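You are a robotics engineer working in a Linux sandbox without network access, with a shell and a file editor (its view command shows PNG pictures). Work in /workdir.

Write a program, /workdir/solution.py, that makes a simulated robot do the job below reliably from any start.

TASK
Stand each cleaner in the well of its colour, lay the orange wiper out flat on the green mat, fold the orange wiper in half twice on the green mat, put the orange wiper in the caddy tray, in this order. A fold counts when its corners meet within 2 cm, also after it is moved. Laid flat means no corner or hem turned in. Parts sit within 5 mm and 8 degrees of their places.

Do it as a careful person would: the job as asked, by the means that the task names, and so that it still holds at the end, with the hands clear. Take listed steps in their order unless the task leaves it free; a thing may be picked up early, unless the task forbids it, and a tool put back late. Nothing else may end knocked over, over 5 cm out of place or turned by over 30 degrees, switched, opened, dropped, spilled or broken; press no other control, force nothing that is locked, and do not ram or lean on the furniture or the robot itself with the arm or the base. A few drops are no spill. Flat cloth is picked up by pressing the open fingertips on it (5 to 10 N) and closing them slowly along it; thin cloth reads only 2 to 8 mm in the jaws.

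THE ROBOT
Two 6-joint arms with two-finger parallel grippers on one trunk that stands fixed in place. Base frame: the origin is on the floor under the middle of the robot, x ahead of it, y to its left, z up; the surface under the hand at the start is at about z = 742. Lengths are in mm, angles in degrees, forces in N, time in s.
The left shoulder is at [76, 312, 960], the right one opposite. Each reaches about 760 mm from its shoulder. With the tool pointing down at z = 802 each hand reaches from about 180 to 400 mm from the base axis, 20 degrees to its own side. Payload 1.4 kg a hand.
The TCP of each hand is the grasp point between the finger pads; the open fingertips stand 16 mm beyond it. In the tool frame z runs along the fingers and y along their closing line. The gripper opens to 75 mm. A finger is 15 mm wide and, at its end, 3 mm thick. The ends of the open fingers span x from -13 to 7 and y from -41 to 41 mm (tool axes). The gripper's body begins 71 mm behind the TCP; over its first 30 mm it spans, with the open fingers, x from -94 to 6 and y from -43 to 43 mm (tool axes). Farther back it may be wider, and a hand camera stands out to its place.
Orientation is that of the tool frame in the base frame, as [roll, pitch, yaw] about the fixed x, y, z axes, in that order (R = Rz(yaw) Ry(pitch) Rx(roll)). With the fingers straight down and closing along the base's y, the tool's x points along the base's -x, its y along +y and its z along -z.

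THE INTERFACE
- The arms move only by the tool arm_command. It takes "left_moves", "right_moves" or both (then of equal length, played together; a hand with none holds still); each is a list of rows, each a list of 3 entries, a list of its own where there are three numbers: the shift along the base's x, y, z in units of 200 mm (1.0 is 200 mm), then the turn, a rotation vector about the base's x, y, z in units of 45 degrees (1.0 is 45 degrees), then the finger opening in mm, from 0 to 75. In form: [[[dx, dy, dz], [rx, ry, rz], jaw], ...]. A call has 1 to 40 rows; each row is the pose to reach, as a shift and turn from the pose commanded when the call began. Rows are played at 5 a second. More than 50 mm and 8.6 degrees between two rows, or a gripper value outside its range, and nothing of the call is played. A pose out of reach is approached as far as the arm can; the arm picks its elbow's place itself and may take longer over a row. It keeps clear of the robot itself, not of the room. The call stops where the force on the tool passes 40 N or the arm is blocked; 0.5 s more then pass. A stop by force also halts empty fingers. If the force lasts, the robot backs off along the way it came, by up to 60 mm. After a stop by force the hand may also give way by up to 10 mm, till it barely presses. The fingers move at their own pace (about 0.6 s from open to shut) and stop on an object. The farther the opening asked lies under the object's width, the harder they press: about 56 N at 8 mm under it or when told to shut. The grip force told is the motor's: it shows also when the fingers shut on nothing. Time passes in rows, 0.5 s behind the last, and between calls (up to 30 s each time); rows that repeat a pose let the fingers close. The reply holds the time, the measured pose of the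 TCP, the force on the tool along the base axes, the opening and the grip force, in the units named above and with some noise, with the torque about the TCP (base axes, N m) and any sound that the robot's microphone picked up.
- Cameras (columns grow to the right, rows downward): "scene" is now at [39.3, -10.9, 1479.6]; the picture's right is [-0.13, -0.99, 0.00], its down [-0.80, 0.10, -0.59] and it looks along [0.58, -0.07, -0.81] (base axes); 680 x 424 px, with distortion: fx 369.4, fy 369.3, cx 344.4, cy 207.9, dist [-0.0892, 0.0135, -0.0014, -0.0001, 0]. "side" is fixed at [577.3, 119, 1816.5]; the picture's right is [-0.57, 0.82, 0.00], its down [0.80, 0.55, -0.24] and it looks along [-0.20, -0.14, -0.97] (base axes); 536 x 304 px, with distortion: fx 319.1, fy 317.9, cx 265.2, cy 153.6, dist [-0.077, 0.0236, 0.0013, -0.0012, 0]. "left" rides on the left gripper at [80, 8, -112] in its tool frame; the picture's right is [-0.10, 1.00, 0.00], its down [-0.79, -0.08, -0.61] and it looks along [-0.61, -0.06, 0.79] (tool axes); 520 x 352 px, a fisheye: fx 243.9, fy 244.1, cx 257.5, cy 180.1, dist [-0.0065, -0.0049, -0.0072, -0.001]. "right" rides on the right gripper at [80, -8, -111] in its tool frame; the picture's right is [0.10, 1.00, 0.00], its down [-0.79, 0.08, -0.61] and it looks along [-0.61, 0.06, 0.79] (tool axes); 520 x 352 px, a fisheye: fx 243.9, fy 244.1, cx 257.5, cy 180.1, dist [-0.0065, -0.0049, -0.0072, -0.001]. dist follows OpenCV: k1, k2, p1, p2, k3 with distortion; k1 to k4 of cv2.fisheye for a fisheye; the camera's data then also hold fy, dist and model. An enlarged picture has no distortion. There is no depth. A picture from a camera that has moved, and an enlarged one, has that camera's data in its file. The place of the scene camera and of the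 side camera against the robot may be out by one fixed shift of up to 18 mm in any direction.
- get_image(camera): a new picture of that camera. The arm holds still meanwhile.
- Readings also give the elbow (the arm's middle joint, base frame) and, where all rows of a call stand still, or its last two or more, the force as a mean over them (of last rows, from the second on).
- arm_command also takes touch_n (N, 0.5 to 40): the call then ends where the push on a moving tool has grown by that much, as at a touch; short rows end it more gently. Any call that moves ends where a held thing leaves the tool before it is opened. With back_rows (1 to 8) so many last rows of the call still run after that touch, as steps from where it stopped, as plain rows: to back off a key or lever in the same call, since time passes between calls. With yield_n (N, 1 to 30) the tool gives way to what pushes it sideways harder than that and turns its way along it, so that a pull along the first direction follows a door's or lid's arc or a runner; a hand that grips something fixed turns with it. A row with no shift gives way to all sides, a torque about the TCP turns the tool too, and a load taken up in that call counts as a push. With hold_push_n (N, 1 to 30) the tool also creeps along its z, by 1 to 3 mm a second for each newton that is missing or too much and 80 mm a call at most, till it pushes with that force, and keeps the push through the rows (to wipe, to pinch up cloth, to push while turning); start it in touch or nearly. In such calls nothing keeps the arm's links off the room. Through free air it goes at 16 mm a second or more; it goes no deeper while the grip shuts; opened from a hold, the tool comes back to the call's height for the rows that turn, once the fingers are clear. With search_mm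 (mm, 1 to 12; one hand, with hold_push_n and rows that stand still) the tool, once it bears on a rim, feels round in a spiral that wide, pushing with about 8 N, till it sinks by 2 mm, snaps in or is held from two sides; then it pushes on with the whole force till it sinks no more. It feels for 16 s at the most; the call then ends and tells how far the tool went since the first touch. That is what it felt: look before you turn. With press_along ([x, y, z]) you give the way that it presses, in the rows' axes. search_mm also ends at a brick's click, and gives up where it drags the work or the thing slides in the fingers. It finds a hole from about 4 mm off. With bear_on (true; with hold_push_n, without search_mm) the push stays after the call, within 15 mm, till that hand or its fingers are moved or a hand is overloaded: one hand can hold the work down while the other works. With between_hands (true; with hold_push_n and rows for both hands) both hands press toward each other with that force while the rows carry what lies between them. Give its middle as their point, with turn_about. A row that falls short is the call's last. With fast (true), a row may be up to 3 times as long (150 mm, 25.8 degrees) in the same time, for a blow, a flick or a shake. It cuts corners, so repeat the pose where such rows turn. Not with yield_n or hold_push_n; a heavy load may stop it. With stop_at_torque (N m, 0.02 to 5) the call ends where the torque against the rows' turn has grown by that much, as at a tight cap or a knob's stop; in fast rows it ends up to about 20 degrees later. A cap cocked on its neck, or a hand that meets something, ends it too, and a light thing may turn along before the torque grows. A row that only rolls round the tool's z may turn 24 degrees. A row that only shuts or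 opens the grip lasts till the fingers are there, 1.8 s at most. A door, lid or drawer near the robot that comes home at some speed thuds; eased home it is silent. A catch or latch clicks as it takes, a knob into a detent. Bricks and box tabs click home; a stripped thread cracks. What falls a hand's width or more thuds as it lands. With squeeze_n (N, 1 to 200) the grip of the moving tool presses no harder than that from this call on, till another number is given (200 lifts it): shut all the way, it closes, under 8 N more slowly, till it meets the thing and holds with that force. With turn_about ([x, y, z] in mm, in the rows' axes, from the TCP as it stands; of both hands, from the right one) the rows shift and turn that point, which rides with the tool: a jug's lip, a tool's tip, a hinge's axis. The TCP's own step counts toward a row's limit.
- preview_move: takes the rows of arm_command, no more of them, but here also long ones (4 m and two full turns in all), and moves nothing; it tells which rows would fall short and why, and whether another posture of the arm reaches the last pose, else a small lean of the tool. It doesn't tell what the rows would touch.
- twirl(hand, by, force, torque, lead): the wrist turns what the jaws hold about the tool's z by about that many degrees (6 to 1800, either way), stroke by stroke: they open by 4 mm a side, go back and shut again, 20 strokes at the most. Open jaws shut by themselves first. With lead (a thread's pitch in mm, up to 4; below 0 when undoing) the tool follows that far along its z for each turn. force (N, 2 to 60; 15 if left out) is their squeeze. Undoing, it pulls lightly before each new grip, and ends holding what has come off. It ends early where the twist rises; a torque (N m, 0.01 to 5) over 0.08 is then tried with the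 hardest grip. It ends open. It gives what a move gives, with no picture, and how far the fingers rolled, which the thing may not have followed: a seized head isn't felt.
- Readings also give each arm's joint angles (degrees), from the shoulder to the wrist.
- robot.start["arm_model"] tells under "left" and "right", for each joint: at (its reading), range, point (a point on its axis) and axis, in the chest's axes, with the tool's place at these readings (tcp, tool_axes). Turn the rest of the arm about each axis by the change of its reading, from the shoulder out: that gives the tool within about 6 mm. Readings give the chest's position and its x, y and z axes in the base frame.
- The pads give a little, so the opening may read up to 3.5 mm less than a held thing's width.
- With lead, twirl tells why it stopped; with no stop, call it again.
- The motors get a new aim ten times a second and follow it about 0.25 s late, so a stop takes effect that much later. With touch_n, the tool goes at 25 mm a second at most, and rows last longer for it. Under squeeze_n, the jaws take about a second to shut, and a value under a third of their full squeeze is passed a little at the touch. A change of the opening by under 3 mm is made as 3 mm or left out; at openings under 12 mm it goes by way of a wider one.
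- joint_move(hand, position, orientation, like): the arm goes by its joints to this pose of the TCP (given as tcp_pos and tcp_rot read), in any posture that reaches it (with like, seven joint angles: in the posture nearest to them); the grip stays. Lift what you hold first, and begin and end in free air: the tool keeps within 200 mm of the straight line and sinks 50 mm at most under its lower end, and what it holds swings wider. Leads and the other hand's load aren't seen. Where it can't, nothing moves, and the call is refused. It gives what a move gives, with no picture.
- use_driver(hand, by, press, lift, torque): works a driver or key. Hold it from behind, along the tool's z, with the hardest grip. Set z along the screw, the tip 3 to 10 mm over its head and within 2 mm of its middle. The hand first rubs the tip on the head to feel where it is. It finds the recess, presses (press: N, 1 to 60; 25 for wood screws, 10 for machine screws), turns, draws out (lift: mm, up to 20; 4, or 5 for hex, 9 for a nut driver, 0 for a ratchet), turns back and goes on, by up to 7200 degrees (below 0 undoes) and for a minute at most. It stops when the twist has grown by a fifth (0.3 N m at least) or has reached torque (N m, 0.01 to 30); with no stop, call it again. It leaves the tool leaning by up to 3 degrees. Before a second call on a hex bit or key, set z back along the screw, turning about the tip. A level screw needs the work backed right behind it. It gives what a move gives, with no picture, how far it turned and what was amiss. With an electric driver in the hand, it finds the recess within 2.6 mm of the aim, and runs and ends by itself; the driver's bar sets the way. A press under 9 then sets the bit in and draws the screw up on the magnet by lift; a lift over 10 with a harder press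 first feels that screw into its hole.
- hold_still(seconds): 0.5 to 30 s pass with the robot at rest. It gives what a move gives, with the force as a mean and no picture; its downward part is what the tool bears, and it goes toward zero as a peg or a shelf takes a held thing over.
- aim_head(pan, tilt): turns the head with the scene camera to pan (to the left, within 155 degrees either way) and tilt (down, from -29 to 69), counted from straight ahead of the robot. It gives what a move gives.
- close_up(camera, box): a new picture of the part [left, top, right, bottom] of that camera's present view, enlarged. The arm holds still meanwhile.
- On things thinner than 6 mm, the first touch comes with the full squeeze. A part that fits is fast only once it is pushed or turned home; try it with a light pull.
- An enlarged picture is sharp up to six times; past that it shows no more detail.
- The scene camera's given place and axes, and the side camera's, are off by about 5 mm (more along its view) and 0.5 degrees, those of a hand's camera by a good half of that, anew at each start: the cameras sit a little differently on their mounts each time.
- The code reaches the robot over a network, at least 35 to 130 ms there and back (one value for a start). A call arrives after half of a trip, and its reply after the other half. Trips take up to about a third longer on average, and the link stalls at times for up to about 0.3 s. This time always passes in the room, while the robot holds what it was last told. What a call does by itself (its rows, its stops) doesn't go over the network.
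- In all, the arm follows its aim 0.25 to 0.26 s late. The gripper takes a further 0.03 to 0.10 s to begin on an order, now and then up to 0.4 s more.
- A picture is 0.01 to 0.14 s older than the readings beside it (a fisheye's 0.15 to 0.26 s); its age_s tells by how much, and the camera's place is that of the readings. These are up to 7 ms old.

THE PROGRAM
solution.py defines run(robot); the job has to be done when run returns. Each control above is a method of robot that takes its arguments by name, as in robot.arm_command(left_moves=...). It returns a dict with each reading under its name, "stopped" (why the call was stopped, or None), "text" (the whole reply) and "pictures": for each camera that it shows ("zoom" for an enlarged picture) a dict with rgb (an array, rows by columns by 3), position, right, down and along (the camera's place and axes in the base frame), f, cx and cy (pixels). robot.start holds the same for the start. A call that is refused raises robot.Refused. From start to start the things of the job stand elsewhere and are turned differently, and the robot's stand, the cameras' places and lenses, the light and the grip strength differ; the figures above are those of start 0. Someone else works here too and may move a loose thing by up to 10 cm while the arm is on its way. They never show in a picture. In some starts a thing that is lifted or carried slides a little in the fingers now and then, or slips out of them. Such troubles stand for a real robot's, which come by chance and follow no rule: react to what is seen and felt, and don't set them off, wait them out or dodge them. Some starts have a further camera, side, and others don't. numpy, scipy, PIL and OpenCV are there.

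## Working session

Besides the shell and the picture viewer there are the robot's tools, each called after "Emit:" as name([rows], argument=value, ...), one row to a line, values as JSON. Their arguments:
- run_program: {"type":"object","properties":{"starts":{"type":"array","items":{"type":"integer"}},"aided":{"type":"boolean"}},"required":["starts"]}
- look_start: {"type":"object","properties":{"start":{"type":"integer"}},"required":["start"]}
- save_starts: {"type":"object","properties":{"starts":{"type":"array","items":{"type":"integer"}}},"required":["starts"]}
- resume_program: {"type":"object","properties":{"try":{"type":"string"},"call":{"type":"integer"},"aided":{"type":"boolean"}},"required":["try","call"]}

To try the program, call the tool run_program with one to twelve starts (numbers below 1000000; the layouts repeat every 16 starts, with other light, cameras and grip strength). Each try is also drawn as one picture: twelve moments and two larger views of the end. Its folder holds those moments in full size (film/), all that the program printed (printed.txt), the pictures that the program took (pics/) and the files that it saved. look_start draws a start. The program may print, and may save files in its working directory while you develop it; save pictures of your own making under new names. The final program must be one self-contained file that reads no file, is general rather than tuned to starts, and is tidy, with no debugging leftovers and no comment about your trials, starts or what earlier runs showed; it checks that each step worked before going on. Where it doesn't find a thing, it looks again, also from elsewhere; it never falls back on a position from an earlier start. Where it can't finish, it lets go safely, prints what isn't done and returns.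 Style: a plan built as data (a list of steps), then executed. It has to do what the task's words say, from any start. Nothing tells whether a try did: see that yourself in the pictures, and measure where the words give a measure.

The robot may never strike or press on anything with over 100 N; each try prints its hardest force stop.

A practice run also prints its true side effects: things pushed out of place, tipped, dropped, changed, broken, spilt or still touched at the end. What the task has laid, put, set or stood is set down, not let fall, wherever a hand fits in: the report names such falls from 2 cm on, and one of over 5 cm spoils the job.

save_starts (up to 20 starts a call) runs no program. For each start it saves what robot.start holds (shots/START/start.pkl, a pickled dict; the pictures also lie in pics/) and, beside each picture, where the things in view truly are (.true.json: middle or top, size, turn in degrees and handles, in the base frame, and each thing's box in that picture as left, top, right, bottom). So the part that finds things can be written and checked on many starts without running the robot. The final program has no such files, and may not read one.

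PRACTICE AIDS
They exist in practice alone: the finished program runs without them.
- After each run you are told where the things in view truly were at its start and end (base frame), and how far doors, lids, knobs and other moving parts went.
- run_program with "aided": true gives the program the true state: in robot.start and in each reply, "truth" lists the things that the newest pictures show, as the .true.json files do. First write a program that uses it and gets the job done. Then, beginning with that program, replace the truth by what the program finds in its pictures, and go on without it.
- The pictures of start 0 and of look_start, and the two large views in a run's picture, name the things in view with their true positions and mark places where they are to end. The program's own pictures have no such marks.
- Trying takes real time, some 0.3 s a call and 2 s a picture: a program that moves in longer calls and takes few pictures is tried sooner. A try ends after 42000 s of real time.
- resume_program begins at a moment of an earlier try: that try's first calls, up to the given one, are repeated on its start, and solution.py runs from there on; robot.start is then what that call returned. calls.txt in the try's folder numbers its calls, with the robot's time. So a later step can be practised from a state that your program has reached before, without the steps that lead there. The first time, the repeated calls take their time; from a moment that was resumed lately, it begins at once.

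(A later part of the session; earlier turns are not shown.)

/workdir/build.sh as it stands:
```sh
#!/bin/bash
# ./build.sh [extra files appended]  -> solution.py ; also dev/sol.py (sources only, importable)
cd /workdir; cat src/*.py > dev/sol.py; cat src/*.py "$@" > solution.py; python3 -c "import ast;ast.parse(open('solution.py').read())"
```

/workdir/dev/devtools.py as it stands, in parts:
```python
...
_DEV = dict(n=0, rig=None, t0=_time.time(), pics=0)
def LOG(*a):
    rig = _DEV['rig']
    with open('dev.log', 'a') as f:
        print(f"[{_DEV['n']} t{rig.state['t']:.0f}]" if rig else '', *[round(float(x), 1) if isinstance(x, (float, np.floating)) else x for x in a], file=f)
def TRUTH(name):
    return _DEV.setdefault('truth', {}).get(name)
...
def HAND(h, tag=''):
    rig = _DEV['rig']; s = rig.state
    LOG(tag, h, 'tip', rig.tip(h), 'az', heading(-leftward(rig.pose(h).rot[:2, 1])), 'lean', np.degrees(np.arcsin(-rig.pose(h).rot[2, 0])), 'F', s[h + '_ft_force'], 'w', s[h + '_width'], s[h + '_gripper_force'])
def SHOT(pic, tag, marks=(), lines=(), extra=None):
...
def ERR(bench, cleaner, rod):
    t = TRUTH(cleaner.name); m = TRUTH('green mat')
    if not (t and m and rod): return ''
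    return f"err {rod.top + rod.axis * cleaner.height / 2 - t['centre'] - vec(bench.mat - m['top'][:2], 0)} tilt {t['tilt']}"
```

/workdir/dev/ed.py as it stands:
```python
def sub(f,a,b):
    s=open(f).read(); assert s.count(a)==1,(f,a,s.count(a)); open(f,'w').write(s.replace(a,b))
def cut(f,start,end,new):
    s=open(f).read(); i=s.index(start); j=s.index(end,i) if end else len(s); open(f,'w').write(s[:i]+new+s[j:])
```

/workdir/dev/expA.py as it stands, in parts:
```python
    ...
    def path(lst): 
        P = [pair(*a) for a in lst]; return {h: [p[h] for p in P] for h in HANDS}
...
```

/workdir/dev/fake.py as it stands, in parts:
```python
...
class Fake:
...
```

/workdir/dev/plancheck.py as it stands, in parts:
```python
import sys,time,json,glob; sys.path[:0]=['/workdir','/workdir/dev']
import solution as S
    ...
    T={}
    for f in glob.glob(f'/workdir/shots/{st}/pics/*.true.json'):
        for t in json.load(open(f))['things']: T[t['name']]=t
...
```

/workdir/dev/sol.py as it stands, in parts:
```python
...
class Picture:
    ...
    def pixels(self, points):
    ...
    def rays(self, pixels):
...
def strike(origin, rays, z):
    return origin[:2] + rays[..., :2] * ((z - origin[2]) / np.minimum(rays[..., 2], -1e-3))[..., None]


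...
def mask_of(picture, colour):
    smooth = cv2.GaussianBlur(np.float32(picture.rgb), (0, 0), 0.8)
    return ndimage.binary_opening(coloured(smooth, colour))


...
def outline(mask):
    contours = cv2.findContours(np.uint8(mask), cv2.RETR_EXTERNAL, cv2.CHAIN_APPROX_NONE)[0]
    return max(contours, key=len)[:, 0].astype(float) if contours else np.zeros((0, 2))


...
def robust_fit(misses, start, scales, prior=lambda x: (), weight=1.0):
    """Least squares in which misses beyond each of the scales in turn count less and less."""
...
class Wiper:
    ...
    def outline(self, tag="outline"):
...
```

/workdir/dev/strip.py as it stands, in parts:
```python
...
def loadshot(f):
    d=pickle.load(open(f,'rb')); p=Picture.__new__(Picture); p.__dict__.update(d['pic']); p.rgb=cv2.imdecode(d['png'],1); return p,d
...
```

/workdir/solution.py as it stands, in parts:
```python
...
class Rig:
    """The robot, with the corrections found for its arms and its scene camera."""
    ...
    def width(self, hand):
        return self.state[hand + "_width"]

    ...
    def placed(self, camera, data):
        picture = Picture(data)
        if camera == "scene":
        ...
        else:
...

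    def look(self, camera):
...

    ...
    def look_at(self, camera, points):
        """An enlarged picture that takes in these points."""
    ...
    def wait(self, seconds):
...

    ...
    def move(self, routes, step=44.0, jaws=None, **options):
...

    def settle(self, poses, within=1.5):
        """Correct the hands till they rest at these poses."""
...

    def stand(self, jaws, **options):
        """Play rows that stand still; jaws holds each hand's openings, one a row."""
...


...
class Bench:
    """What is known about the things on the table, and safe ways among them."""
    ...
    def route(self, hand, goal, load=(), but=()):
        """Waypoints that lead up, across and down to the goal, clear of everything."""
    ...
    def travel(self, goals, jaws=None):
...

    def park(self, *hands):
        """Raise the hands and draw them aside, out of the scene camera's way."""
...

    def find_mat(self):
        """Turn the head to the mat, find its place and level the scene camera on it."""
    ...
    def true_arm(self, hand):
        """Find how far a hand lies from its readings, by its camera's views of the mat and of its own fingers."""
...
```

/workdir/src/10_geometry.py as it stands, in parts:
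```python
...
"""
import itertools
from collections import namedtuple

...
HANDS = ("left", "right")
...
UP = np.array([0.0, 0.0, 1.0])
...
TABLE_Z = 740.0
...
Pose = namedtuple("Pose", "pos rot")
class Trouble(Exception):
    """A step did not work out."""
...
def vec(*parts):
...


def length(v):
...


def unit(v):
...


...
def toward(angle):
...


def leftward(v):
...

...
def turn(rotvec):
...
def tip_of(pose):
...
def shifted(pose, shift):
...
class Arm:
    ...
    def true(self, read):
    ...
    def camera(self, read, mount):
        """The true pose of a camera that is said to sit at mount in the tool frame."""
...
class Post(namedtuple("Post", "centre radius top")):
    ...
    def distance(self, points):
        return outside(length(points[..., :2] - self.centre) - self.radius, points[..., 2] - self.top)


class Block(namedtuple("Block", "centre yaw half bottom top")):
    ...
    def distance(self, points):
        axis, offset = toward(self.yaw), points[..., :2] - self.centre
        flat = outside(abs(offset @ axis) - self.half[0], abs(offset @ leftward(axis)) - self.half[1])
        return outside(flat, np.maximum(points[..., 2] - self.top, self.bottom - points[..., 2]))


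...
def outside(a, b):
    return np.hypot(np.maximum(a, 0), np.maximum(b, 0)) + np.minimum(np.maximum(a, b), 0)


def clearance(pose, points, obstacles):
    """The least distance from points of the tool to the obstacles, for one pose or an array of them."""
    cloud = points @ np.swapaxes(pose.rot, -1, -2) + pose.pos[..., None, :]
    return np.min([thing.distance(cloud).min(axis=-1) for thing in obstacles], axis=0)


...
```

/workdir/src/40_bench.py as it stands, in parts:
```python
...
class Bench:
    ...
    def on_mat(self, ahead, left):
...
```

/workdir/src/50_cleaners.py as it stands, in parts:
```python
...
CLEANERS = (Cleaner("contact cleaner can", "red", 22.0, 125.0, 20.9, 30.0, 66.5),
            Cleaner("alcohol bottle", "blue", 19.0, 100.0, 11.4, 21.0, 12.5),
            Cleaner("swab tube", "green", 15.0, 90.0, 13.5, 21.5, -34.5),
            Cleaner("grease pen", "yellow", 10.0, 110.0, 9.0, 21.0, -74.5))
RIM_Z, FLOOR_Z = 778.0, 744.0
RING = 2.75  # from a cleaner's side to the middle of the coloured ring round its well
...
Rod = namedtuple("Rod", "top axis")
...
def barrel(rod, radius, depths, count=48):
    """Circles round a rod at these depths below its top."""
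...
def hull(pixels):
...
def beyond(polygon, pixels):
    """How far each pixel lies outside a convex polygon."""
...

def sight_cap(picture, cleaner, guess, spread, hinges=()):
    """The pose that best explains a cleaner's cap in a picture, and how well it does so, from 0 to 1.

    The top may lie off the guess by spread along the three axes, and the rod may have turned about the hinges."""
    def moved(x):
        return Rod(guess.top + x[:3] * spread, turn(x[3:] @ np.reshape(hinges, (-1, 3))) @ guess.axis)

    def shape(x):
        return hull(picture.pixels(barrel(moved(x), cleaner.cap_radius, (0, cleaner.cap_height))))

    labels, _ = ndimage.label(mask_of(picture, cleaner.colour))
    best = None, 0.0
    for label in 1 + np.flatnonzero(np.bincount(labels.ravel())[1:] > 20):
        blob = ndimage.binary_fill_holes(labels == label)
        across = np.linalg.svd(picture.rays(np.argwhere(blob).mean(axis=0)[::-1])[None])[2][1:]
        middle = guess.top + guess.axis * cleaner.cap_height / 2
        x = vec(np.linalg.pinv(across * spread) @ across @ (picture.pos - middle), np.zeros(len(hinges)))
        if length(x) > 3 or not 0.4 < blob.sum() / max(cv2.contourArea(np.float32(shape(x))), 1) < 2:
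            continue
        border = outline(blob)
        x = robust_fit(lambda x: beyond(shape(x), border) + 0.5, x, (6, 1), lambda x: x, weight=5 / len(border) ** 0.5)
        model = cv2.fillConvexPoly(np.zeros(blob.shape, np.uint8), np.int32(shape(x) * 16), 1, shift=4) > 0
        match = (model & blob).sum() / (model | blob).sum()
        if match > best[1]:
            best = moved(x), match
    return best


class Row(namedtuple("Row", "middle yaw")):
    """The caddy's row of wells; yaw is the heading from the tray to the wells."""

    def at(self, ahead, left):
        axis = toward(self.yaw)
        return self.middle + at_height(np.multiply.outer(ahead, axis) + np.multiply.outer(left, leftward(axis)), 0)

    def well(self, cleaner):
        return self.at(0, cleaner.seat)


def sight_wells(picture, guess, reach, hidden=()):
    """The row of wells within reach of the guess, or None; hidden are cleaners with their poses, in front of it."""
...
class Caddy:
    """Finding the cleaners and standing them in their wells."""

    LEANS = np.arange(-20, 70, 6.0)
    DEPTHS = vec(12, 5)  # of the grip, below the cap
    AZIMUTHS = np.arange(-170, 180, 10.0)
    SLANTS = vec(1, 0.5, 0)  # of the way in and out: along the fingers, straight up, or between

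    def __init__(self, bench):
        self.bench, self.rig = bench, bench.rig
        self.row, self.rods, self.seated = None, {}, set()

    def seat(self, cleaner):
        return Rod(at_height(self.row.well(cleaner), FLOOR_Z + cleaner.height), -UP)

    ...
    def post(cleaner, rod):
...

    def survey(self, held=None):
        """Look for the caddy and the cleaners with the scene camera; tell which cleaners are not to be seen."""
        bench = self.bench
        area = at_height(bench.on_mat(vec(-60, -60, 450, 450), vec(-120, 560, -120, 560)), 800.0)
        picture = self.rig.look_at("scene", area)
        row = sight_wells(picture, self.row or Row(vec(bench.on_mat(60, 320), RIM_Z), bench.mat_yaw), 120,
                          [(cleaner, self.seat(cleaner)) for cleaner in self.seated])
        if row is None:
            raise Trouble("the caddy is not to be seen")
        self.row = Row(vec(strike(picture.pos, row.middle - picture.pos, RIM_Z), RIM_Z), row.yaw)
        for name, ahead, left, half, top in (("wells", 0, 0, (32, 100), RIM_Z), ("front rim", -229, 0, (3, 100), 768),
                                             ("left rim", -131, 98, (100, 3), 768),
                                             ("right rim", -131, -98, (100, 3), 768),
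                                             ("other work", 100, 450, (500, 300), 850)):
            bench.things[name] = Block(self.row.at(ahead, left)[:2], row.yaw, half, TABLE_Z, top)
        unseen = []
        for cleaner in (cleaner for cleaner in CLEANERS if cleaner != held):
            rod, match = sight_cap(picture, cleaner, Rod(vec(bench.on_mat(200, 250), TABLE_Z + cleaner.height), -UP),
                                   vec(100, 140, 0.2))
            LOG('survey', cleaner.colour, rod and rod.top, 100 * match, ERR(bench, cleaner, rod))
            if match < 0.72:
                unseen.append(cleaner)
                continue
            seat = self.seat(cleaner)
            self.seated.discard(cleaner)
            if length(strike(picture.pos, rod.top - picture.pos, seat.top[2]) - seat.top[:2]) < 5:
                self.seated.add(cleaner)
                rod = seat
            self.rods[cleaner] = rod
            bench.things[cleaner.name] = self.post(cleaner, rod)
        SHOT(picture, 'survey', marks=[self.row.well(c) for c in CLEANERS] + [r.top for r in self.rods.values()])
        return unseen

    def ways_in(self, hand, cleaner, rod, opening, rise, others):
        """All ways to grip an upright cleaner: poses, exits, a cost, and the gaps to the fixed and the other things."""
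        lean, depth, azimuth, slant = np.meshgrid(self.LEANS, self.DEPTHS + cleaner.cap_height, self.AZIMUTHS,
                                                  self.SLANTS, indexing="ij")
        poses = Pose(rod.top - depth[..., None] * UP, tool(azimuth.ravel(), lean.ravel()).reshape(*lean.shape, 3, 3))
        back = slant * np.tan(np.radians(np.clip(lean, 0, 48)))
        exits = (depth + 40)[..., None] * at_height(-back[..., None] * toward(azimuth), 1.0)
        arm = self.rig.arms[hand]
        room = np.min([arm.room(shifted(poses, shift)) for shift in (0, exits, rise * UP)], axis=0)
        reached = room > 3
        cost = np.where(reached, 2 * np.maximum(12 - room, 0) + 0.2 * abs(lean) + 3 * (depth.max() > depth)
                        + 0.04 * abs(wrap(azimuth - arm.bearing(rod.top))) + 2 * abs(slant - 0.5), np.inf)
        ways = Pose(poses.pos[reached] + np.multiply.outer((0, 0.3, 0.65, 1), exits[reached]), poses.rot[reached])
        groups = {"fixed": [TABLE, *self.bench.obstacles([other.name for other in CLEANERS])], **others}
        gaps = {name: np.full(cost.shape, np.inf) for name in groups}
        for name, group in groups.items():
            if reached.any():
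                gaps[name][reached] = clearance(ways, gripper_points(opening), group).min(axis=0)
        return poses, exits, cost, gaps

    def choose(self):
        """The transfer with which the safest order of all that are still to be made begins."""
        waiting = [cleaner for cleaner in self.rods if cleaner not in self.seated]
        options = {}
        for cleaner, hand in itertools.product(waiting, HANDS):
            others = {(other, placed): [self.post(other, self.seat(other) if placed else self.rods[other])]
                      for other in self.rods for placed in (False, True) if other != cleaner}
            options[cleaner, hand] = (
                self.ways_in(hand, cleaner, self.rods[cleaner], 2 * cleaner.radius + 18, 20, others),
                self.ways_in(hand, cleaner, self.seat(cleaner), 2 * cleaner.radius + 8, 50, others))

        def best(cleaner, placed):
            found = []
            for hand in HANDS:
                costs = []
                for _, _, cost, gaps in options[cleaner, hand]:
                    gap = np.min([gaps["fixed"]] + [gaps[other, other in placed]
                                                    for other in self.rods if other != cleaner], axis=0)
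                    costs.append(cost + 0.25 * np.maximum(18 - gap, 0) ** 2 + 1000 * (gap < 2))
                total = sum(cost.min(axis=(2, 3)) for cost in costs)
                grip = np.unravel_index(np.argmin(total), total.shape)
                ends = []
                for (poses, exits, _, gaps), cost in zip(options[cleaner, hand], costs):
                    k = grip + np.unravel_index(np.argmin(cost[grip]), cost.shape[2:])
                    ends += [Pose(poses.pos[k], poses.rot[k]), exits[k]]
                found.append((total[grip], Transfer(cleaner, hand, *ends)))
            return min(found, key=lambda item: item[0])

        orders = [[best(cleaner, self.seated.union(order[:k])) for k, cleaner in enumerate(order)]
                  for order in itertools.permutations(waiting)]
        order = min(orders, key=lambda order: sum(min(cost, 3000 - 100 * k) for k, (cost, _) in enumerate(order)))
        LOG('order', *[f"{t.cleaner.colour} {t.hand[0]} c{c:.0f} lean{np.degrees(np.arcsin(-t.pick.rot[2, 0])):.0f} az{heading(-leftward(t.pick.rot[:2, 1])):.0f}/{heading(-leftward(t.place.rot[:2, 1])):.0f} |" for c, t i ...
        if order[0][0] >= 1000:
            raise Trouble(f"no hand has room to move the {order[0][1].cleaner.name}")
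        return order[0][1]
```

```bash
cd /workdir; python - <<'E'
import sys; sys.path.insert(0,'dev')
from ed import sub,cut
sub('src/10_geometry.py','''    cloud = points @ np.swapaxes(pose.rot, -1, -2) + pose.pos[..., None, :]
    return np.min([thing.distance(cloud).min(axis=-1) for thing in obstacles], axis=0)''','''    cloud = placed(pose, points)
    return np.min([thing.distance(cloud).min(axis=-1) for thing in obstacles], axis=0)''')
sub('src/10_geometry.py','''def clearance(''','''def placed(pose, points):
    """Where points of the tool are, for one pose or an array of them."""
    return points @ np.swapaxes(pose.rot, -1, -2) + pose.pos[..., None, :]


def clearance(''')
sub('src/10_geometry.py','''        return outside(length(points[..., :2] - self.centre) - self.radius, points[..., 2] - self.top)''','''        flat = np.sqrt((points[..., 0] - self.centre[0]) ** 2 + (points[..., 1] - self.centre[1]) ** 2)
        return outside(flat - self.radius, points[..., 2] - self.top)''')
sub('src/10_geometry.py','''        axis, offset = toward(self.yaw), points[..., :2] - self.centre
        flat = outside(abs(offset @ axis) - self.half[0], abs(offset @ leftward(axis)) - self.half[1])''','''        (cos, sin), x, y = toward(self.yaw), points[..., 0] - self.centre[0], points[..., 1] - self.centre[1]
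        flat = outside(abs(x * cos + y * sin) - self.half[0], abs(y * cos - x * sin) - self.half[1])''')
sub('src/10_geometry.py','return np.hypot(np.maximum(a, 0), np.maximum(b, 0)) + np','return np.sqrt(np.maximum(a, 0) ** 2 + np.maximum(b, 0) ** 2) + np')
sub('src/10_geometry.py','import itertools\n','import functools\nimport itertools\n')
f='src/50_cleaners.py'
sub(f,'AZIMUTHS = np.arange(-170, 180, 10.0)','AZIMUTHS = np.arange(-130, 131, 10.0)')
sub(f,'SLANTS = vec(1, 0.5, 0)  # of the way in and out: along the fingers, straight up, or between','SLANTS = vec(0.8, 0.2)  # of the way in and out: 1 is along the fingers, 0 straight up')
sub(f,' + 2 * abs(slant - 0.5), np.inf)',' + (1 - slant), np.inf)')
sub(f,'(0, 0.3, 0.65, 1)','(0, 0.45, 1)')
sub(f,'        def best(cleaner, placed):','        @functools.cache\n        def best(cleaner, seated):')
sub(f,'gaps[other, other in placed]','gaps[other, other in seated]')
sub(f,'best(cleaner, self.seated.union(order[:k]))','best(cleaner, frozenset(self.seated.union(order[:k])))')
sub(f,'''            others = {(other, placed): [self.post(other, self.seat(other) if placed else self.rods[other])]
                      for other in self.rods for placed in (False, True) if other != cleaner}''','''            others = {(other, seated): [self.post(other, self.seat(other) if seated else self.rods[other])]
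                      for other in self.rods for seated in (False, True) if other != cleaner}''')
E
cat >> src/50_cleaners.py <<'E'

    def in_hand(self, hand, cleaner, guess):
        """The pose of a held cleaner in the tool frame, by the hand's camera."""
        pose = self.rig.pose(hand)
        guess = Rod(placed(pose, guess.top[None])[0], pose.rot @ guess.axis)
        picture = self.rig.look_at(hand, barrel(guess, cleaner.cap_radius + 8, (-10, cleaner.cap_height + 12)))
        rod, match = sight_cap(picture, cleaner, guess, vec(8, 8, 8), [6 * pose.rot[:, 1]])
        SHOT(picture, 'inhand', lines=[barrel(rod, cleaner.cap_radius, (0, cleaner.cap_height))] if rod else [], extra=dict(hand=hand, guess=guess, rod=rod, colour=cleaner.colour))
        if match < 0.8:
            raise Trouble(f"the {cleaner.name} is not to be seen in the hand")
        LOG('  in hand', (rod.top - pose.pos) @ pose.rot, 'tilt', np.degrees(np.cross(-UP, rod.axis) @ pose.rot), 'match', 100 * match, 'w', self.rig.width(hand), ERR(self.bench, cleaner, rod))
        return Rod((rod.top - pose.pos) @ pose.rot, rod.axis @ pose.rot)

    def pick(self, transfer):
        """Take a cleaner off the table; tell its pose in the tool frame."""
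        rig, cleaner, hand = self.rig, transfer.cleaner, transfer.hand
        self.bench.travel({hand: shifted(transfer.pick, transfer.pick_exit)}, {hand: 2 * cleaner.radius + 18})
        rig.wait(0.5)
        picture, shift = rig.look(hand), None
        SHOT(picture, 'before', marks=[r.top for r in self.rods.values()])
        for other, known in self.rods.items():
            rod, match = sight_cap(picture, other, known, vec(40, 40, 3))
            LOG('  before', other.colour, rod and rod.top - known.top, 100 * match)
            if match > 0.8 and length(rod.top - known.top) > 9 + 0.04 * length(known.top - picture.pos):
                raise Trouble(f"the {other.name} has been moved")
            if other == cleaner and match > 0.7:
                shift = rod.top - known.top
        if shift is None:
            raise Trouble(f"the {cleaner.name} is not where it was")
        grip = shifted(transfer.pick, shift)
        rig.move({hand: shifted(grip, 0.5 * transfer.pick_exit)}, step=20)
        rig.move({hand: grip}, step=14)
        rig.settle({hand: grip})
        HAND(hand, f'  at grip {tip_of(grip)}')
        rig.stand({hand: np.linspace(rig.width(hand), 2 * cleaner.radius - 10, 6).tolist() + [0, 0]})
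        HAND(hand, '  gripped')
        if abs(rig.width(hand) - 2 * cleaner.radius + 1.5) > 4:
            raise Trouble(f"the fingers did not shut on the {cleaner.name}")
        pose = rig.pose(hand)
        upright = unit(-UP @ pose.rot * [1, 0, 1])
        return self.in_hand(hand, cleaner, Rod((self.rods[cleaner].top + shift - pose.pos) @ pose.rot, upright)), upright

    def place(self, transfer, held, upright):
        """Carry a cleaner to its well, lower it to the bottom and let go."""
        rig, bench, cleaner, hand = self.rig, self.bench, transfer.cleaner, transfer.hand
        rig.move({hand: shifted(rig.pose(hand), 15 * UP)}, step=10)
        ready = shifted(transfer.place, (RIM_Z - FLOOR_Z + 18) * UP)
        if transfer.place.rot[2, 0] < -0.7:
            ready = shifted(ready, self.row.at(-50, 0) - self.row.middle)
        load = barrel(held, cleaner.radius, np.linspace(0, cleaner.height, 8), 8)
        rig.move({hand: bench.route(hand, ready, [load], [cleaner.name])}, step=30)
        rig.wait(0.5)
        now = self.in_hand(hand, cleaner, held)
        held = Rod(now.top, turn(np.degrees(np.cross(held.axis, now.axis))) @ upright)
        pose = rig.pose(hand)
        hidden = [(other, self.seat(other)) for other in self.seated]
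        hidden.append((cleaner, Rod(placed(pose, held.top[None])[0], pose.rot @ held.axis)))
        picture = rig.look_at(hand, self.row.at(vec(-35, -35, 35, 35), cleaner.seat + vec(-70, 70, -70, 70)))
        row = sight_wells(picture, self.row, 15, hidden)
        SHOT(picture, 'rings', lines=[barrel(Rod(row.well(c), UP), c.radius + RING, (0,)) for c in CLEANERS] + [barrel(hidden[-1][1], cleaner.radius, (cleaner.height,))] if row else [], extra=dict(hand=hand, guess=self.row, hidden=hidden, row=row))
        if row is None:
            raise Trouble("the wells are not where they were")
        LOG('  rings', row.middle - self.row.middle, row.yaw - self.row.yaw)
        foot = held.top + held.axis * cleaner.height
        rot = turn(np.degrees(np.cross(transfer.place.rot @ held.axis, -UP))) @ transfer.place.rot

        def above(height):
            return Pose(row.well(cleaner) + height * UP - rot @ foot, rot)

        def offset():
            return placed(rig.pose(hand), foot[None])[0] - row.well(cleaner)

        rig.move({hand: above(14)}, step=15)
        for height in (9, 6, 4, 3, 3, 3):
            LOG('   foot', offset(), np.degrees(np.cross(-UP, rig.pose(hand).rot @ held.axis)))
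            if height < 5 and length(offset()[:2]) < 0.5:
                break
            rig.move({hand: above(height)}, step=4)
        LOG('   FOOT', offset(), np.degrees(np.cross(-UP, rig.pose(hand).rot @ held.axis)))
        SHOT(rig.look_at(hand, barrel(Rod(row.well(cleaner), UP), cleaner.radius + 10, (0, 20))), 'foot', lines=[barrel(Rod(row.well(cleaner), UP), cleaner.radius + 1, (0,)), barrel(Rod(row.well(cleaner) + offset(), UP), cleaner.radius, (0,))])
        down = dict(hold_push_n=5, press_along=[0, 0, -1])
        for search in ({}, {}, {"search_mm": 4}, {}, {"search_mm": 7}, {}):
            if search and offset()[2] < -6:
                continue
            before = offset()[2]
            rig.stand({hand: [0] * 8}, **down, **search)
            LOG('   push', search, offset(), np.degrees(np.cross(-UP, rig.pose(hand).rot @ held.axis)), rig.state[hand + '_ft_force'])
            if offset()[2] < FLOOR_Z - RIM_Z + 4:
                break
        SHOT(rig.look(hand), 'in')
        self.in_hand(hand, cleaner, held)
        if offset()[2] > FLOOR_Z - RIM_Z + 14:
            raise Trouble(f"the {cleaner.name} does not go into its well")
        rig.stand({hand: [2 * cleaner.radius + 8] * 2})
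        rig.move({hand: shifted(rig.pose(hand), transfer.place_exit)}, step=20)
        bench.things[cleaner.name] = self.post(cleaner, self.seat(cleaner))
        self.seated.add(cleaner)
E
cat > dev/expI.py <<'E'

def run2(robot):
    rig = Rig(robot); bench = Bench(rig); caddy = Caddy(bench)
    bench.park(*HANDS); bench.find_mat(); LOG('mat', bench.mat, bench.mat_yaw, rig.scene_error.pos, TRUTH('green mat')['top'])
    LOG('unseen', caddy.survey(), 'row', caddy.row.middle - vec(bench.mat, 0), caddy.row.yaw)
    for h in HANDS: bench.true_arm(h)
    for attempt in range(7):
        LOG('unseen', [c.colour for c in caddy.survey()], 'seated', [c.colour for c in caddy.seated])
        if len(caddy.seated) == 4: break
        t = caddy.choose()
        try:
            caddy.place(t, *caddy.pick(t))
        except Trouble as e:
            LOG('TROUBLE', e); HAND(t.hand); SHOT(rig.look('scene'), 'trouble'); SHOT(rig.look(t.hand), 'trouble')
            if rig.jaw[t.hand] == 0 and rig.width(t.hand) > 10: return
        bench.park(t.hand)
E
./build.sh dev/devtools.py dev/setup.py dev/expI.py; python dev/plancheck.py | head -3
cat > dev/surveycheck.py <<'E'
import sys,time,json,glob; sys.path[:0]=['/workdir','/workdir/dev']
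import solution as S
from solution import *
from fake import Fake
S.SHOT=lambda *a,**k:0
for st in list(range(16))+list(range(100,120)):
    T={}
    for f in glob.glob(f'/workdir/shots/{st}/pics/*.true.json'):
        for t in json.load(open(f))['things']: T[t['name']]=t
    out=[]; S.LOG=lambda *a:out.append(f'{a[1]} {a[3]:.0f} {a[4]}'); S._DEV['truth']=T
    r=Fake(st); rig=Rig(r); bench=Bench(rig); c=Caddy(bench); t=time.time()
    try: bench.find_mat(); t=time.time(); c.survey(); print(st,c.row.middle[:2]-bench.mat,round(c.row.yaw,1),*[o.replace('err ','').replace('tilt 0','|') for o in out],round(time.time()-t,1))
    except Trouble as e: print(st,e)
E
python dev/surveycheck.py
```

```text
0 4   order blue l c18 lean40 az0/-10 | red l c15 lean28 az-10/-80 | green l c21 lean-2 az-130/-70 | yellow l c7 lean10 az-10/-90 |
3.948420763015747
1 4   order blue l c17 lean40 az-40/-30 | red r c24 lean40 az20/80 | green r c27 lean34 az20/80 | yellow l c7 lean10 az-20/-90 |
0 [ 66.7 329.8] -1.1 red 83 [ 2.8 -0.2  0.5] | blue 61 [ 5.4 -0.5 -0. ] | green 66 [ 3.1  0.1 -0. ] | yellow 68 [-44.7 -19.1   0. ] | 0.6
1 [ 62.4 327.7] 0.0 red 88 [0.3 1.8 0.5] | blue 67 [ 0.   1.9 -0. ] | green 65 [ 1.6  0.2 -0. ] | yellow 78 [ 0.4  1.2 -0. ] | 0.4
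2 [ 64.2 328.1] -1.2 red 82 [-0.8  2.3  0.5] | blue 83 [-61.9  13.9   0. ] | green 59 [ 1.8  0.  -0. ] | yellow 72 [-0.1  1.7 -0. ] | 0.6
3 [ 62.5 328. ] 0.3 red 90 [-1.3  1.5  0.5] | blue 76 [ 0.5  1.8 -0. ] | green 74 [-0.9  2.2 -0. ] | yellow 79 [-0.7  1.4 -0. ] | 0.5
4 [ 62.1 329.6] 0.8 red 80 [0.2 0.8 0.5] | blue 64 [-53.3 -13.5  -0. ] | green 59 [-1.1  1.  -0. ] | yellow 85 [2.4 2.7 0. ] | 0.5
5 [ 68.3 328.7] -0.4 red 83 [ 1.2 -1.   0.5] | blue 75 [-60.3 -25.9   0. ] | green 65 [ 2.7  0.6 -0. ] | yellow 67 [ 3.1 -1.4 -0. ] | 0.5
6 [ 63.8 327.9] -0.3 red 88 [0.5 0.5 0.5] | blue 73 [ 0.6  1.2 -0. ] | green 76 [ 0.3  1.3 -0. ] | yellow 83 [1.8 2.  0. ] | 0.5
7 [ 63.8 328.4] -0.1 red 85 [-0.2  1.4  0.5] | blue 65 [ 0.5  1.2 -0. ] | green 75 [ 0.   1.5 -0. ] | yellow 82 [-0.2  0.6  0. ] | 0.5
8 [ 62.2 328. ] 0.8 red 82 [-1.5  2.8  0.5] | blue 87 [-59.1 -18.3   0. ] | green 66 [ 0.2  2.9 -0. ] | yellow 64 [-66.9 -30.3  -0. ] | 0.5
9 [ 63.  327.9] -0.0 red 87 [-0.2  1.5  0.5] | blue 73 [ 0.5  1.4 -0. ] | green 71 [-0.5  1.5 -0. ] | yellow 78 [ 0.1  1.7 -0. ] | 0.5
10 [ 60.2 328.9] 0.6 red 85 [-0.1  3.6  0.5] | blue 65 [-68.5 -10.4  -0. ] | green 60 [ 0.1  4.9 -0. ] | yellow 86 [-1.3  4.9  0. ] | 0.5
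11 [ 62.4 328. ] 1.1 red 84 [0.8 1.4 0.5] | blue 64 [ 1.4  1.  -0. ] | green 58 [ 3.4  0.1 -0. ] | yellow 87 [3.2 4.7 0. ] | 0.5
12 [ 64.5 329.8] -2.1 red 84 [-0.   2.1  0.5] | blue 64 [ 3.1  1.7 -0. ] | green 62 [ 1.2 -1.  -0. ] | yellow 75 [ 1.5  2.3 -0. ] | 0.5
13 [ 63.2 328.3] -0.1 red 85 [0.1 2.2 0.5] | blue 70 [ 0.6  2.1 -0. ] | green 66 [ 0.9  1.4 -0. ] | yellow 85 [-0.6  3.1 -0. ] | 0.6
14 [ 65.7 327.7] -0.1 red 84 [1.7 0.1 0.5] | blue 65 [ 2.1  0.5 -0. ] | green 66 [ 2.6  0.8 -0. ] | yellow 68 [-44.8 -28.3   0. ] | 0.5
15 [ 62.6 328.2] 0.3 red 87 [0.1 1.4 0.5] | blue 88 [-58.3 -18.5   0. ] | green 75 [-0.3  1.7 -0. ] | yellow 77 [-1.7  1.8 -0. ] | 0.6
100 [ 64.2 328.2] -0.4 red 86 [0.7 0.2 0.5] | blue 75 [-53.3 -14.1  -0. ] | green 75 [ 2.   0.8 -0. ] | yellow 87 [3.2 1.9 0. ] | 0.5
101 [ 65.8 327.8] -0.3 red 82 [ 2.  -0.   0.5] | blue 75 [-60.4 -24.5  -0. ] | green 68 [ 2.3  0.7 -0. ] | yellow 74 [-220.9  -72.3   -0. ] | 1.0
102 [ 61.5 328.6] 0.2 red 87 [-1.   2.4  0.5] | blue 74 [-0.8  2.  -0. ] | green 77 [-1.7  1.6 -0. ] | yellow 72 [-147.1 -159.1    0. ] | 0.4
103 [ 64.5 328. ] -1.4 red 80 [-0.8  1.4  0.5] | blue 71 [ 1.3  2.2 -0. ] | green 71 [ 0.7  3.  -0. ] | yellow 75 [ 1.8  1.7 -0. ] | 0.6
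104 [ 62.2 330. ] -2.1 red 85 [0.4 2.2 0.5] | blue 74 [-57.3 -19.3  -0. ] | green 70 [-0.8  1.8 -0. ] | yellow 93 [1.8 4.6 0. ] | 0.4
105 [ 68.1 328.5] -0.5 red 83 [ 3.4 -1.   0.5] | blue 67 [ 4.2  0.2 -0. ] | green 63 [ 4.8 -0.  -0. ] | yellow 68 [ 4.6 -1.4 -0. ] | 0.5
106 [ 62.9 328.1] 0.2 red 81 [0.2 2.  0.5] | blue 82 [-67.1  -9.9   0. ] | green 70 [-0.3  1.7 -0. ] | yellow 92 [1.3 4.3 0. ] | 0.4
107 [ 63.4 329.2] -0.0 red 87 [0.3 2.  0.5] | blue 55 [ 2.3  3.6 -0. ] | green 59 [-0.3  1.1 -0. ] | yellow 73 [-209.2 -156.4    0. ] | 0.4
108 [ 61.6 328.9] 0.5 red 89 [-1.3  1.3  0.5] | blue 63 [ 0.1  3.  -0. ] | green 0  yellow 82 [-0.6  3.   0. ] | 0.6
109 [ 65.  328.2] -1.0 red 82 [0.5 0.3 0.5] | blue 72 [ 2.2  1.8 -0. ] | green 65 [ 0.6  0.6 -0. ] | yellow 76 [ 1.7  2.5 -0. ] | 0.5
110 [ 63.6 328.2] -0.5 red 83 [-0.5  1.9  0.5] | blue 70 [ 0.3  2.5 -0. ] | green 67 [ 0.2  1.3 -0. ] | yellow 67 [-108.  -177.8   -0. ] | 0.5
111 [ 63.2 328.6] -0.2 red 84 [0.1 1.4 0.5] | blue 31 [-215.   200.2   -0. ] | green 67 [ 0.1  1.1 -0. ] | yellow 68 [-38.7 -15.2   0. ] | 0.4
112 [ 59.6 328.8] 0.7 red 87 [-5.   3.9  0.5] | blue 73 [-1.   4.2 -0. ] | green 72 [-2.5  2.9 -0. ] | yellow 74 [-3.1  3.8 -0. ] | 0.5
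113 [ 63.1 328.4] -0.3 red 86 [-0.1  2.3  0.5] | blue 78 [-0.1  2.6 -0. ] | green 70 [ 1.   1.9 -0. ] | yellow 71 [-1.5  1.5 -0. ] | 0.5
114 [ 65.2 327.4] -0.2 red 83 [2.1 0.3 0.5] | blue 89 [-60.3  15.1   0. ] | green 65 [ 1.5 -0.2 -0. ] | yellow 78 [ 3.2  0.6 -0. ] | 0.5
115 [ 65.2 328. ] -2.6 red 83 [0.4 0.9 0.5] | blue 69 [ 1.8  0.3 -0. ] | green 62 [-0.4  0.9 -0. ] | yellow 66 [-43.4 -10.4  -0. ] | 0.4
116 [ 61.8 328.4] 0.3 red 85 [-1.3  1.9  0.5] | blue 75 [-55.4 -11.7  -0. ] | green 67 [-1.3  3.4 -0. ] | yellow 89 [1.4 5.2 0. ] | 0.5
117 [ 63.5 328.4] 0.1 red 83 [0.1 1.1 0.5] | blue 75 [-61.8 -21.3   0. ] | green 66 [ 1.3  2.1 -0. ] | yellow 73 [-222.8  -71.    -0. ] | 0.5
118 [ 67.8 327.7] -1.8 red 40 [-60.5 -18.1   0.5] | blue 60 [ 2.8  0.7 -0. ] | green 67 [ 2.9  0.9 -0. ] | yellow 75 [-143.9 -158.2    0. ] | 0.5
119 [ 61.6 328.7] -0.1 red 84 [-2.8  3.5  0.5] | blue 78 [-1.9  4.  -0. ] | green 73 [-2.8  4.4 -0. ] | yellow 75 [-2.2  2.2 -0. ] | 0.5
```

```bash
cd /workdir; python - <<'E'
import sys; sys.path.insert(0,'dev')
from ed import sub,cut
f='src/50_cleaners.py'
cut(f,'def sight_cap(','class Row(','''def sight_caps(picture, cleaner, guess, spread, hinges=()):
    """The poses that explain a patch of a cleaner's colour as its cap, each after how well it does, best first.

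    The top may lie off the guess by spread along the three axes, and the rod may have turned about the hinges."""
    def moved(x):
        return Rod(guess.top + x[:3] * spread, turn(x[3:] @ np.reshape(hinges, (-1, 3))) @ guess.axis)

    def shape(x):
        return hull(picture.pixels(barrel(moved(x), cleaner.cap_radius, (0, cleaner.cap_height))))

    labels, _ = ndimage.label(mask_of(picture, cleaner.colour))
    found = [(0.0, guess)]
    for label in 1 + np.flatnonzero(np.bincount(labels.ravel())[1:] > 20):
        patch = np.argwhere(labels == label)[:, ::-1]
        across = np.linalg.svd(picture.rays(patch.mean(axis=0))[None])[2][1:]
        middle = guess.top + guess.axis * cleaner.cap_height / 2
        x = vec(np.linalg.pinv(across * spread) @ across @ (picture.pos - middle), np.zeros(len(hinges)))
        if length(x) > 3 or not 0.35 < len(patch) / max(cv2.contourArea(np.float32(shape(x))), 1) < 2.2:
            continue
        border = outline(labels == label)
        x = robust_fit(lambda x: beyond(shape(x), border) + 0.5, x, (6, 1), lambda x: x, 5 / len(border) ** 0.5)
        shared = np.sum(beyond(shape(x), patch) < 0)
        found.append((shared / (cv2.contourArea(np.float32(shape(x))) + len(patch) - shared), moved(x)))
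    return sorted(found, key=lambda item: -item[0])


''')
cut(f,'        unseen = []\n','        SHOT(picture, \'survey\'','''        unseen = []
        for cleaner in (cleaner for cleaner in CLEANERS if cleaner != held):
            rod = self.locate(cleaner, picture)
            LOG('survey', cleaner.colour, rod and rod.top, ERR(bench, cleaner, rod))
            if rod is None:
                unseen.append(cleaner)
                continue
            (self.seated.add if rod.top[2] > TABLE_Z + cleaner.height + 2 else self.seated.discard)(cleaner)
            self.rods[cleaner] = rod
            bench.things[cleaner.name] = self.post(cleaner, rod)
''')
sub(f,'    def survey(self','''    def locate(self, cleaner, picture):
        """Where a cleaner stands by a picture of the scene, with a closer look if that is news; or None."""
        def lies_at(rod, other):
            return length(strike(picture.pos, rod.top - picture.pos, other.top[2]) - other.top[:2]) < 5

        anywhere = Rod(vec(self.bench.on_mat(200, 250), TABLE_Z + cleaner.height), -UP)
        rods = [rod for match, rod in sight_caps(picture, cleaner, anywhere, vec(130, 170, 0.2)) if match > 0.5]
        if cleaner in self.rods and any(lies_at(rod, self.rods[cleaner]) for rod in rods):
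            return self.rods[cleaner]
        for rod in rods[:4]:
            closer = self.rig.look_at("scene", barrel(rod, 45, (-70, 40)))
            match, rod = sight_caps(closer, cleaner, rod, vec(35, 35, 0.2))[0]
            LOG('  closer', cleaner.colour, 100 * match)
            if match > 0.86:
                return self.seat(cleaner) if lies_at(rod, self.seat(cleaner)) else rod
        return None

    def survey(self''')
sub(f,'rod, match = sight_cap(picture, cleaner, guess, vec(8, 8, 8), [6 * pose.rot[:, 1]])','match, rod = sight_caps(picture, cleaner, guess, vec(8, 8, 8), [6 * pose.rot[:, 1]])[0]')
sub(f,'rod, match = sight_cap(picture, other, known, vec(40, 40, 3))','''match, rod = max(sight_caps(picture, other, known, vec(40, 40, 3)),
                             key=lambda item: item[0] + 0.3 * (item[0] > 0 and length(item[1].top - known.top) < 15))''')
sub(f,'if match > 0.8 and length(rod.top - known.top) > 9','if match > 0.87 and length(rod.top - known.top) > 9')
sub(f,'if other == cleaner and match > 0.7:','if other == cleaner and match > 0.7 and length(rod.top - known.top) < 18:')
E
./build.sh dev/devtools.py dev/setup.py dev/expI.py; cat > dev/capcheck.py <<'E'
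import sys,glob; sys.path.insert(0,'/workdir/dev')
from strip import *
np.set_printoptions(precision=1,suppress=True,linewidth=200)
for s in (0,1,3,11):
  for c in CLEANERS:
    k=c.name.split()[-1]; out=[]
    for t in (k,'h'+k,'hand0','hand30','hand55'):
        p,d=loadshot(glob.glob(f'runs/014_start{s}/my/*_{t}.pkl')[0]); off=d['extra']['mat']-d['truth']['green mat']['top'][:2]
        g=Rod(vec(d['truth'][c.name]['centre'][:2]+off,740+c.height),-UP)
        f=sight_caps(p,c,g,vec(40,40,3 if t!=k else .2)); out.append(f"{t}: "+' '.join(f'{100*m:.0f}{(r.top-g.top).round().astype(int)}' for m,r in f[:2] if m))
    print(s,c.colour,' | '.join(out))
E
python dev/capcheck.py
```

```text
0 red can: 95[-1 -6  0] 33[-69 -27   0] | hcan: 99[ 8 -1  0] | hand0:  | hand30: 45[ 8 -1 -2] | hand55: 94[21 -3 -3]
0 blue bottle: 96[-2 -5  0] | hbottle: 99[0 0 1] | hand0: 39[ 3 -5 -2] | hand30: 82[10 -5 -4] | hand55: 86[19 -8 -4]
0 green tube: 94[ 0 -5  0] | htube: 98[ 4 -2  0] | hand0: 90[ 6 -5 -4] | hand30: 92[10 -4 -5] | hand55: 92[20 -7 -5]
0 yellow pen: 95[-1 -6  0] 62[-42 -21   0] | hpen: 97[ 0 -1  1] 53[-138   20    9] | hand0: 96[ 4 -4 -2] 69[-35   8  -1] | hand30: 90[10 -3 -5] 62[-62  17   0] | hand55: 93[10 -3 -2] 60[-116   10    0]
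1 red can: 96[-5 -2  0] | hcan: 99[4 1 1] | hand0:  | hand30: 94[ 6 -3 -2] | hand55: 94[20 -6 -3]
1 blue bottle: 98[-6 -4  0] | hbottle: 98[0 2 1] | hand0:  | hand30: 80[17 -3 -4] | hand55: 82[33 -2 -4]
1 green tube: 94[-5 -1  0] | htube: 99[14 -5 -3] | hand0: 75[ 2 -5 -3] | hand30: 53[ 6  7 -2] | hand55: 74[ 26 -13  -5]
1 yellow pen: 97[-4 -5  0] 66[-43 -16   0] | hpen: 96[-2  0  2] | hand0: 73[ 6 -2 -2] 72[-37   2   0] | hand30: 63[-63   9  -1] 59[ 8 -1 -1] | hand55: 93[9 0 0]
3 red can: 95[-5 -2  0] | hcan: 99[ 1  2 -2] | hand0: 95[-2 -2 -7] | hand30: 95[ 3 -3 -6] | hand55: 96[13 -4 -5]
3 blue bottle: 99[-6 -3  0] | hbottle: 78[-5  7  0] | hand0: 86[-2  0 -4] | hand30: 79[ 4  1 -5] | hand55: 61[18  1 -5]
3 green tube: 97[-5 -4  0] | htube: 99[-6  5  0] | hand0:  | hand30: 88[ 4  2 -6] | hand55: 88[18  4 -7]
3 yellow pen: 96[-5 -4  0] 65[-45 -14   0] | hpen: 95[-6  5 -1] | hand0: 94[-4  1 -2] 69[-45  21   0] | hand30: 93[-3  1 -3] 57[-76  25   0] | hand55: 92[ 5  2 -3]
11 red can: 95[-4 -4  0] 71[-67 -33   0] | hcan: 98[1 7 4] | hand0:  | hand30: 95[11  8  0] | hand55: 96[21  3  0]
11 blue bottle: 97[-3 -4  0] 67[-50 -26   0] | hbottle: 99[-9  9  5] | hand0: 95[ 3  6 -3] | hand30: 97[ 7  5 -2] 31[-80  28   0] | hand55: 92[14  1 -1]
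11 green tube: 95[-4 -3  0] | htube: 99[3 6 5] | hand0: 77[ 9  6 -3] | hand30: 88[19  0 -3] | hand55: 91[34 -9 -2]
11 yellow pen: 98[-4 -5  0] 56[-47 -28   0] | hpen: 95[-6  7  4] | hand0: 65[-55   4   0] 46[ 1  9 -1] | hand30: 53[-100    7   -1] 45[ 6 10 -1] | hand55: 94[3 7 1]
```

```bash
cd /workdir; python - <<'E'
import sys; sys.path.insert(0,'dev')
from ed import sub,cut
f='src/50_cleaners.py'
sub(f,'beyond(shape(x), border) + 0.5,','beyond(shape(x), border) + 0.9,')
cut(f,'        picture, shift = rig.look(hand), None','        grip = shifted(transfer.pick, shift)','''        picture = rig.look(hand)
        SHOT(picture, 'before', marks=[r.top for r in self.rods.values()])
        for other, known in self.rods.items():
            sightings = [(match, length(unit(rod.top - picture.pos) - unit(known.top - picture.pos)) > 0.07)
                         for match, rod in sight_caps(picture, other, known, vec(40, 40, 3)) if match]
            if sightings and sightings[0][0] > 0.87 and all(elsewhere for _, elsewhere in sightings):
                raise Trouble(f"the {other.name} has been moved")
        known = self.rods[cleaner]
        picture = rig.look_at(hand, barrel(known, cleaner.cap_radius + 15, (-12, cleaner.cap_height + 12)))
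        match, rod = sight_caps(picture, cleaner, known, vec(5, 5, 4))[0]
        shift = rod.top - known.top
        LOG('  before', shift, 100 * match)
        if match < 0.6:
            raise Trouble(f"the {cleaner.name} is not where it was")
''')
sub(f,'Rod((self.rods[cleaner].top + shift - pose.pos)','Rod((rod.top - pose.pos)')
E
./build.sh dev/devtools.py dev/setup.py dev/expI.py
```

```text
(no output)
```

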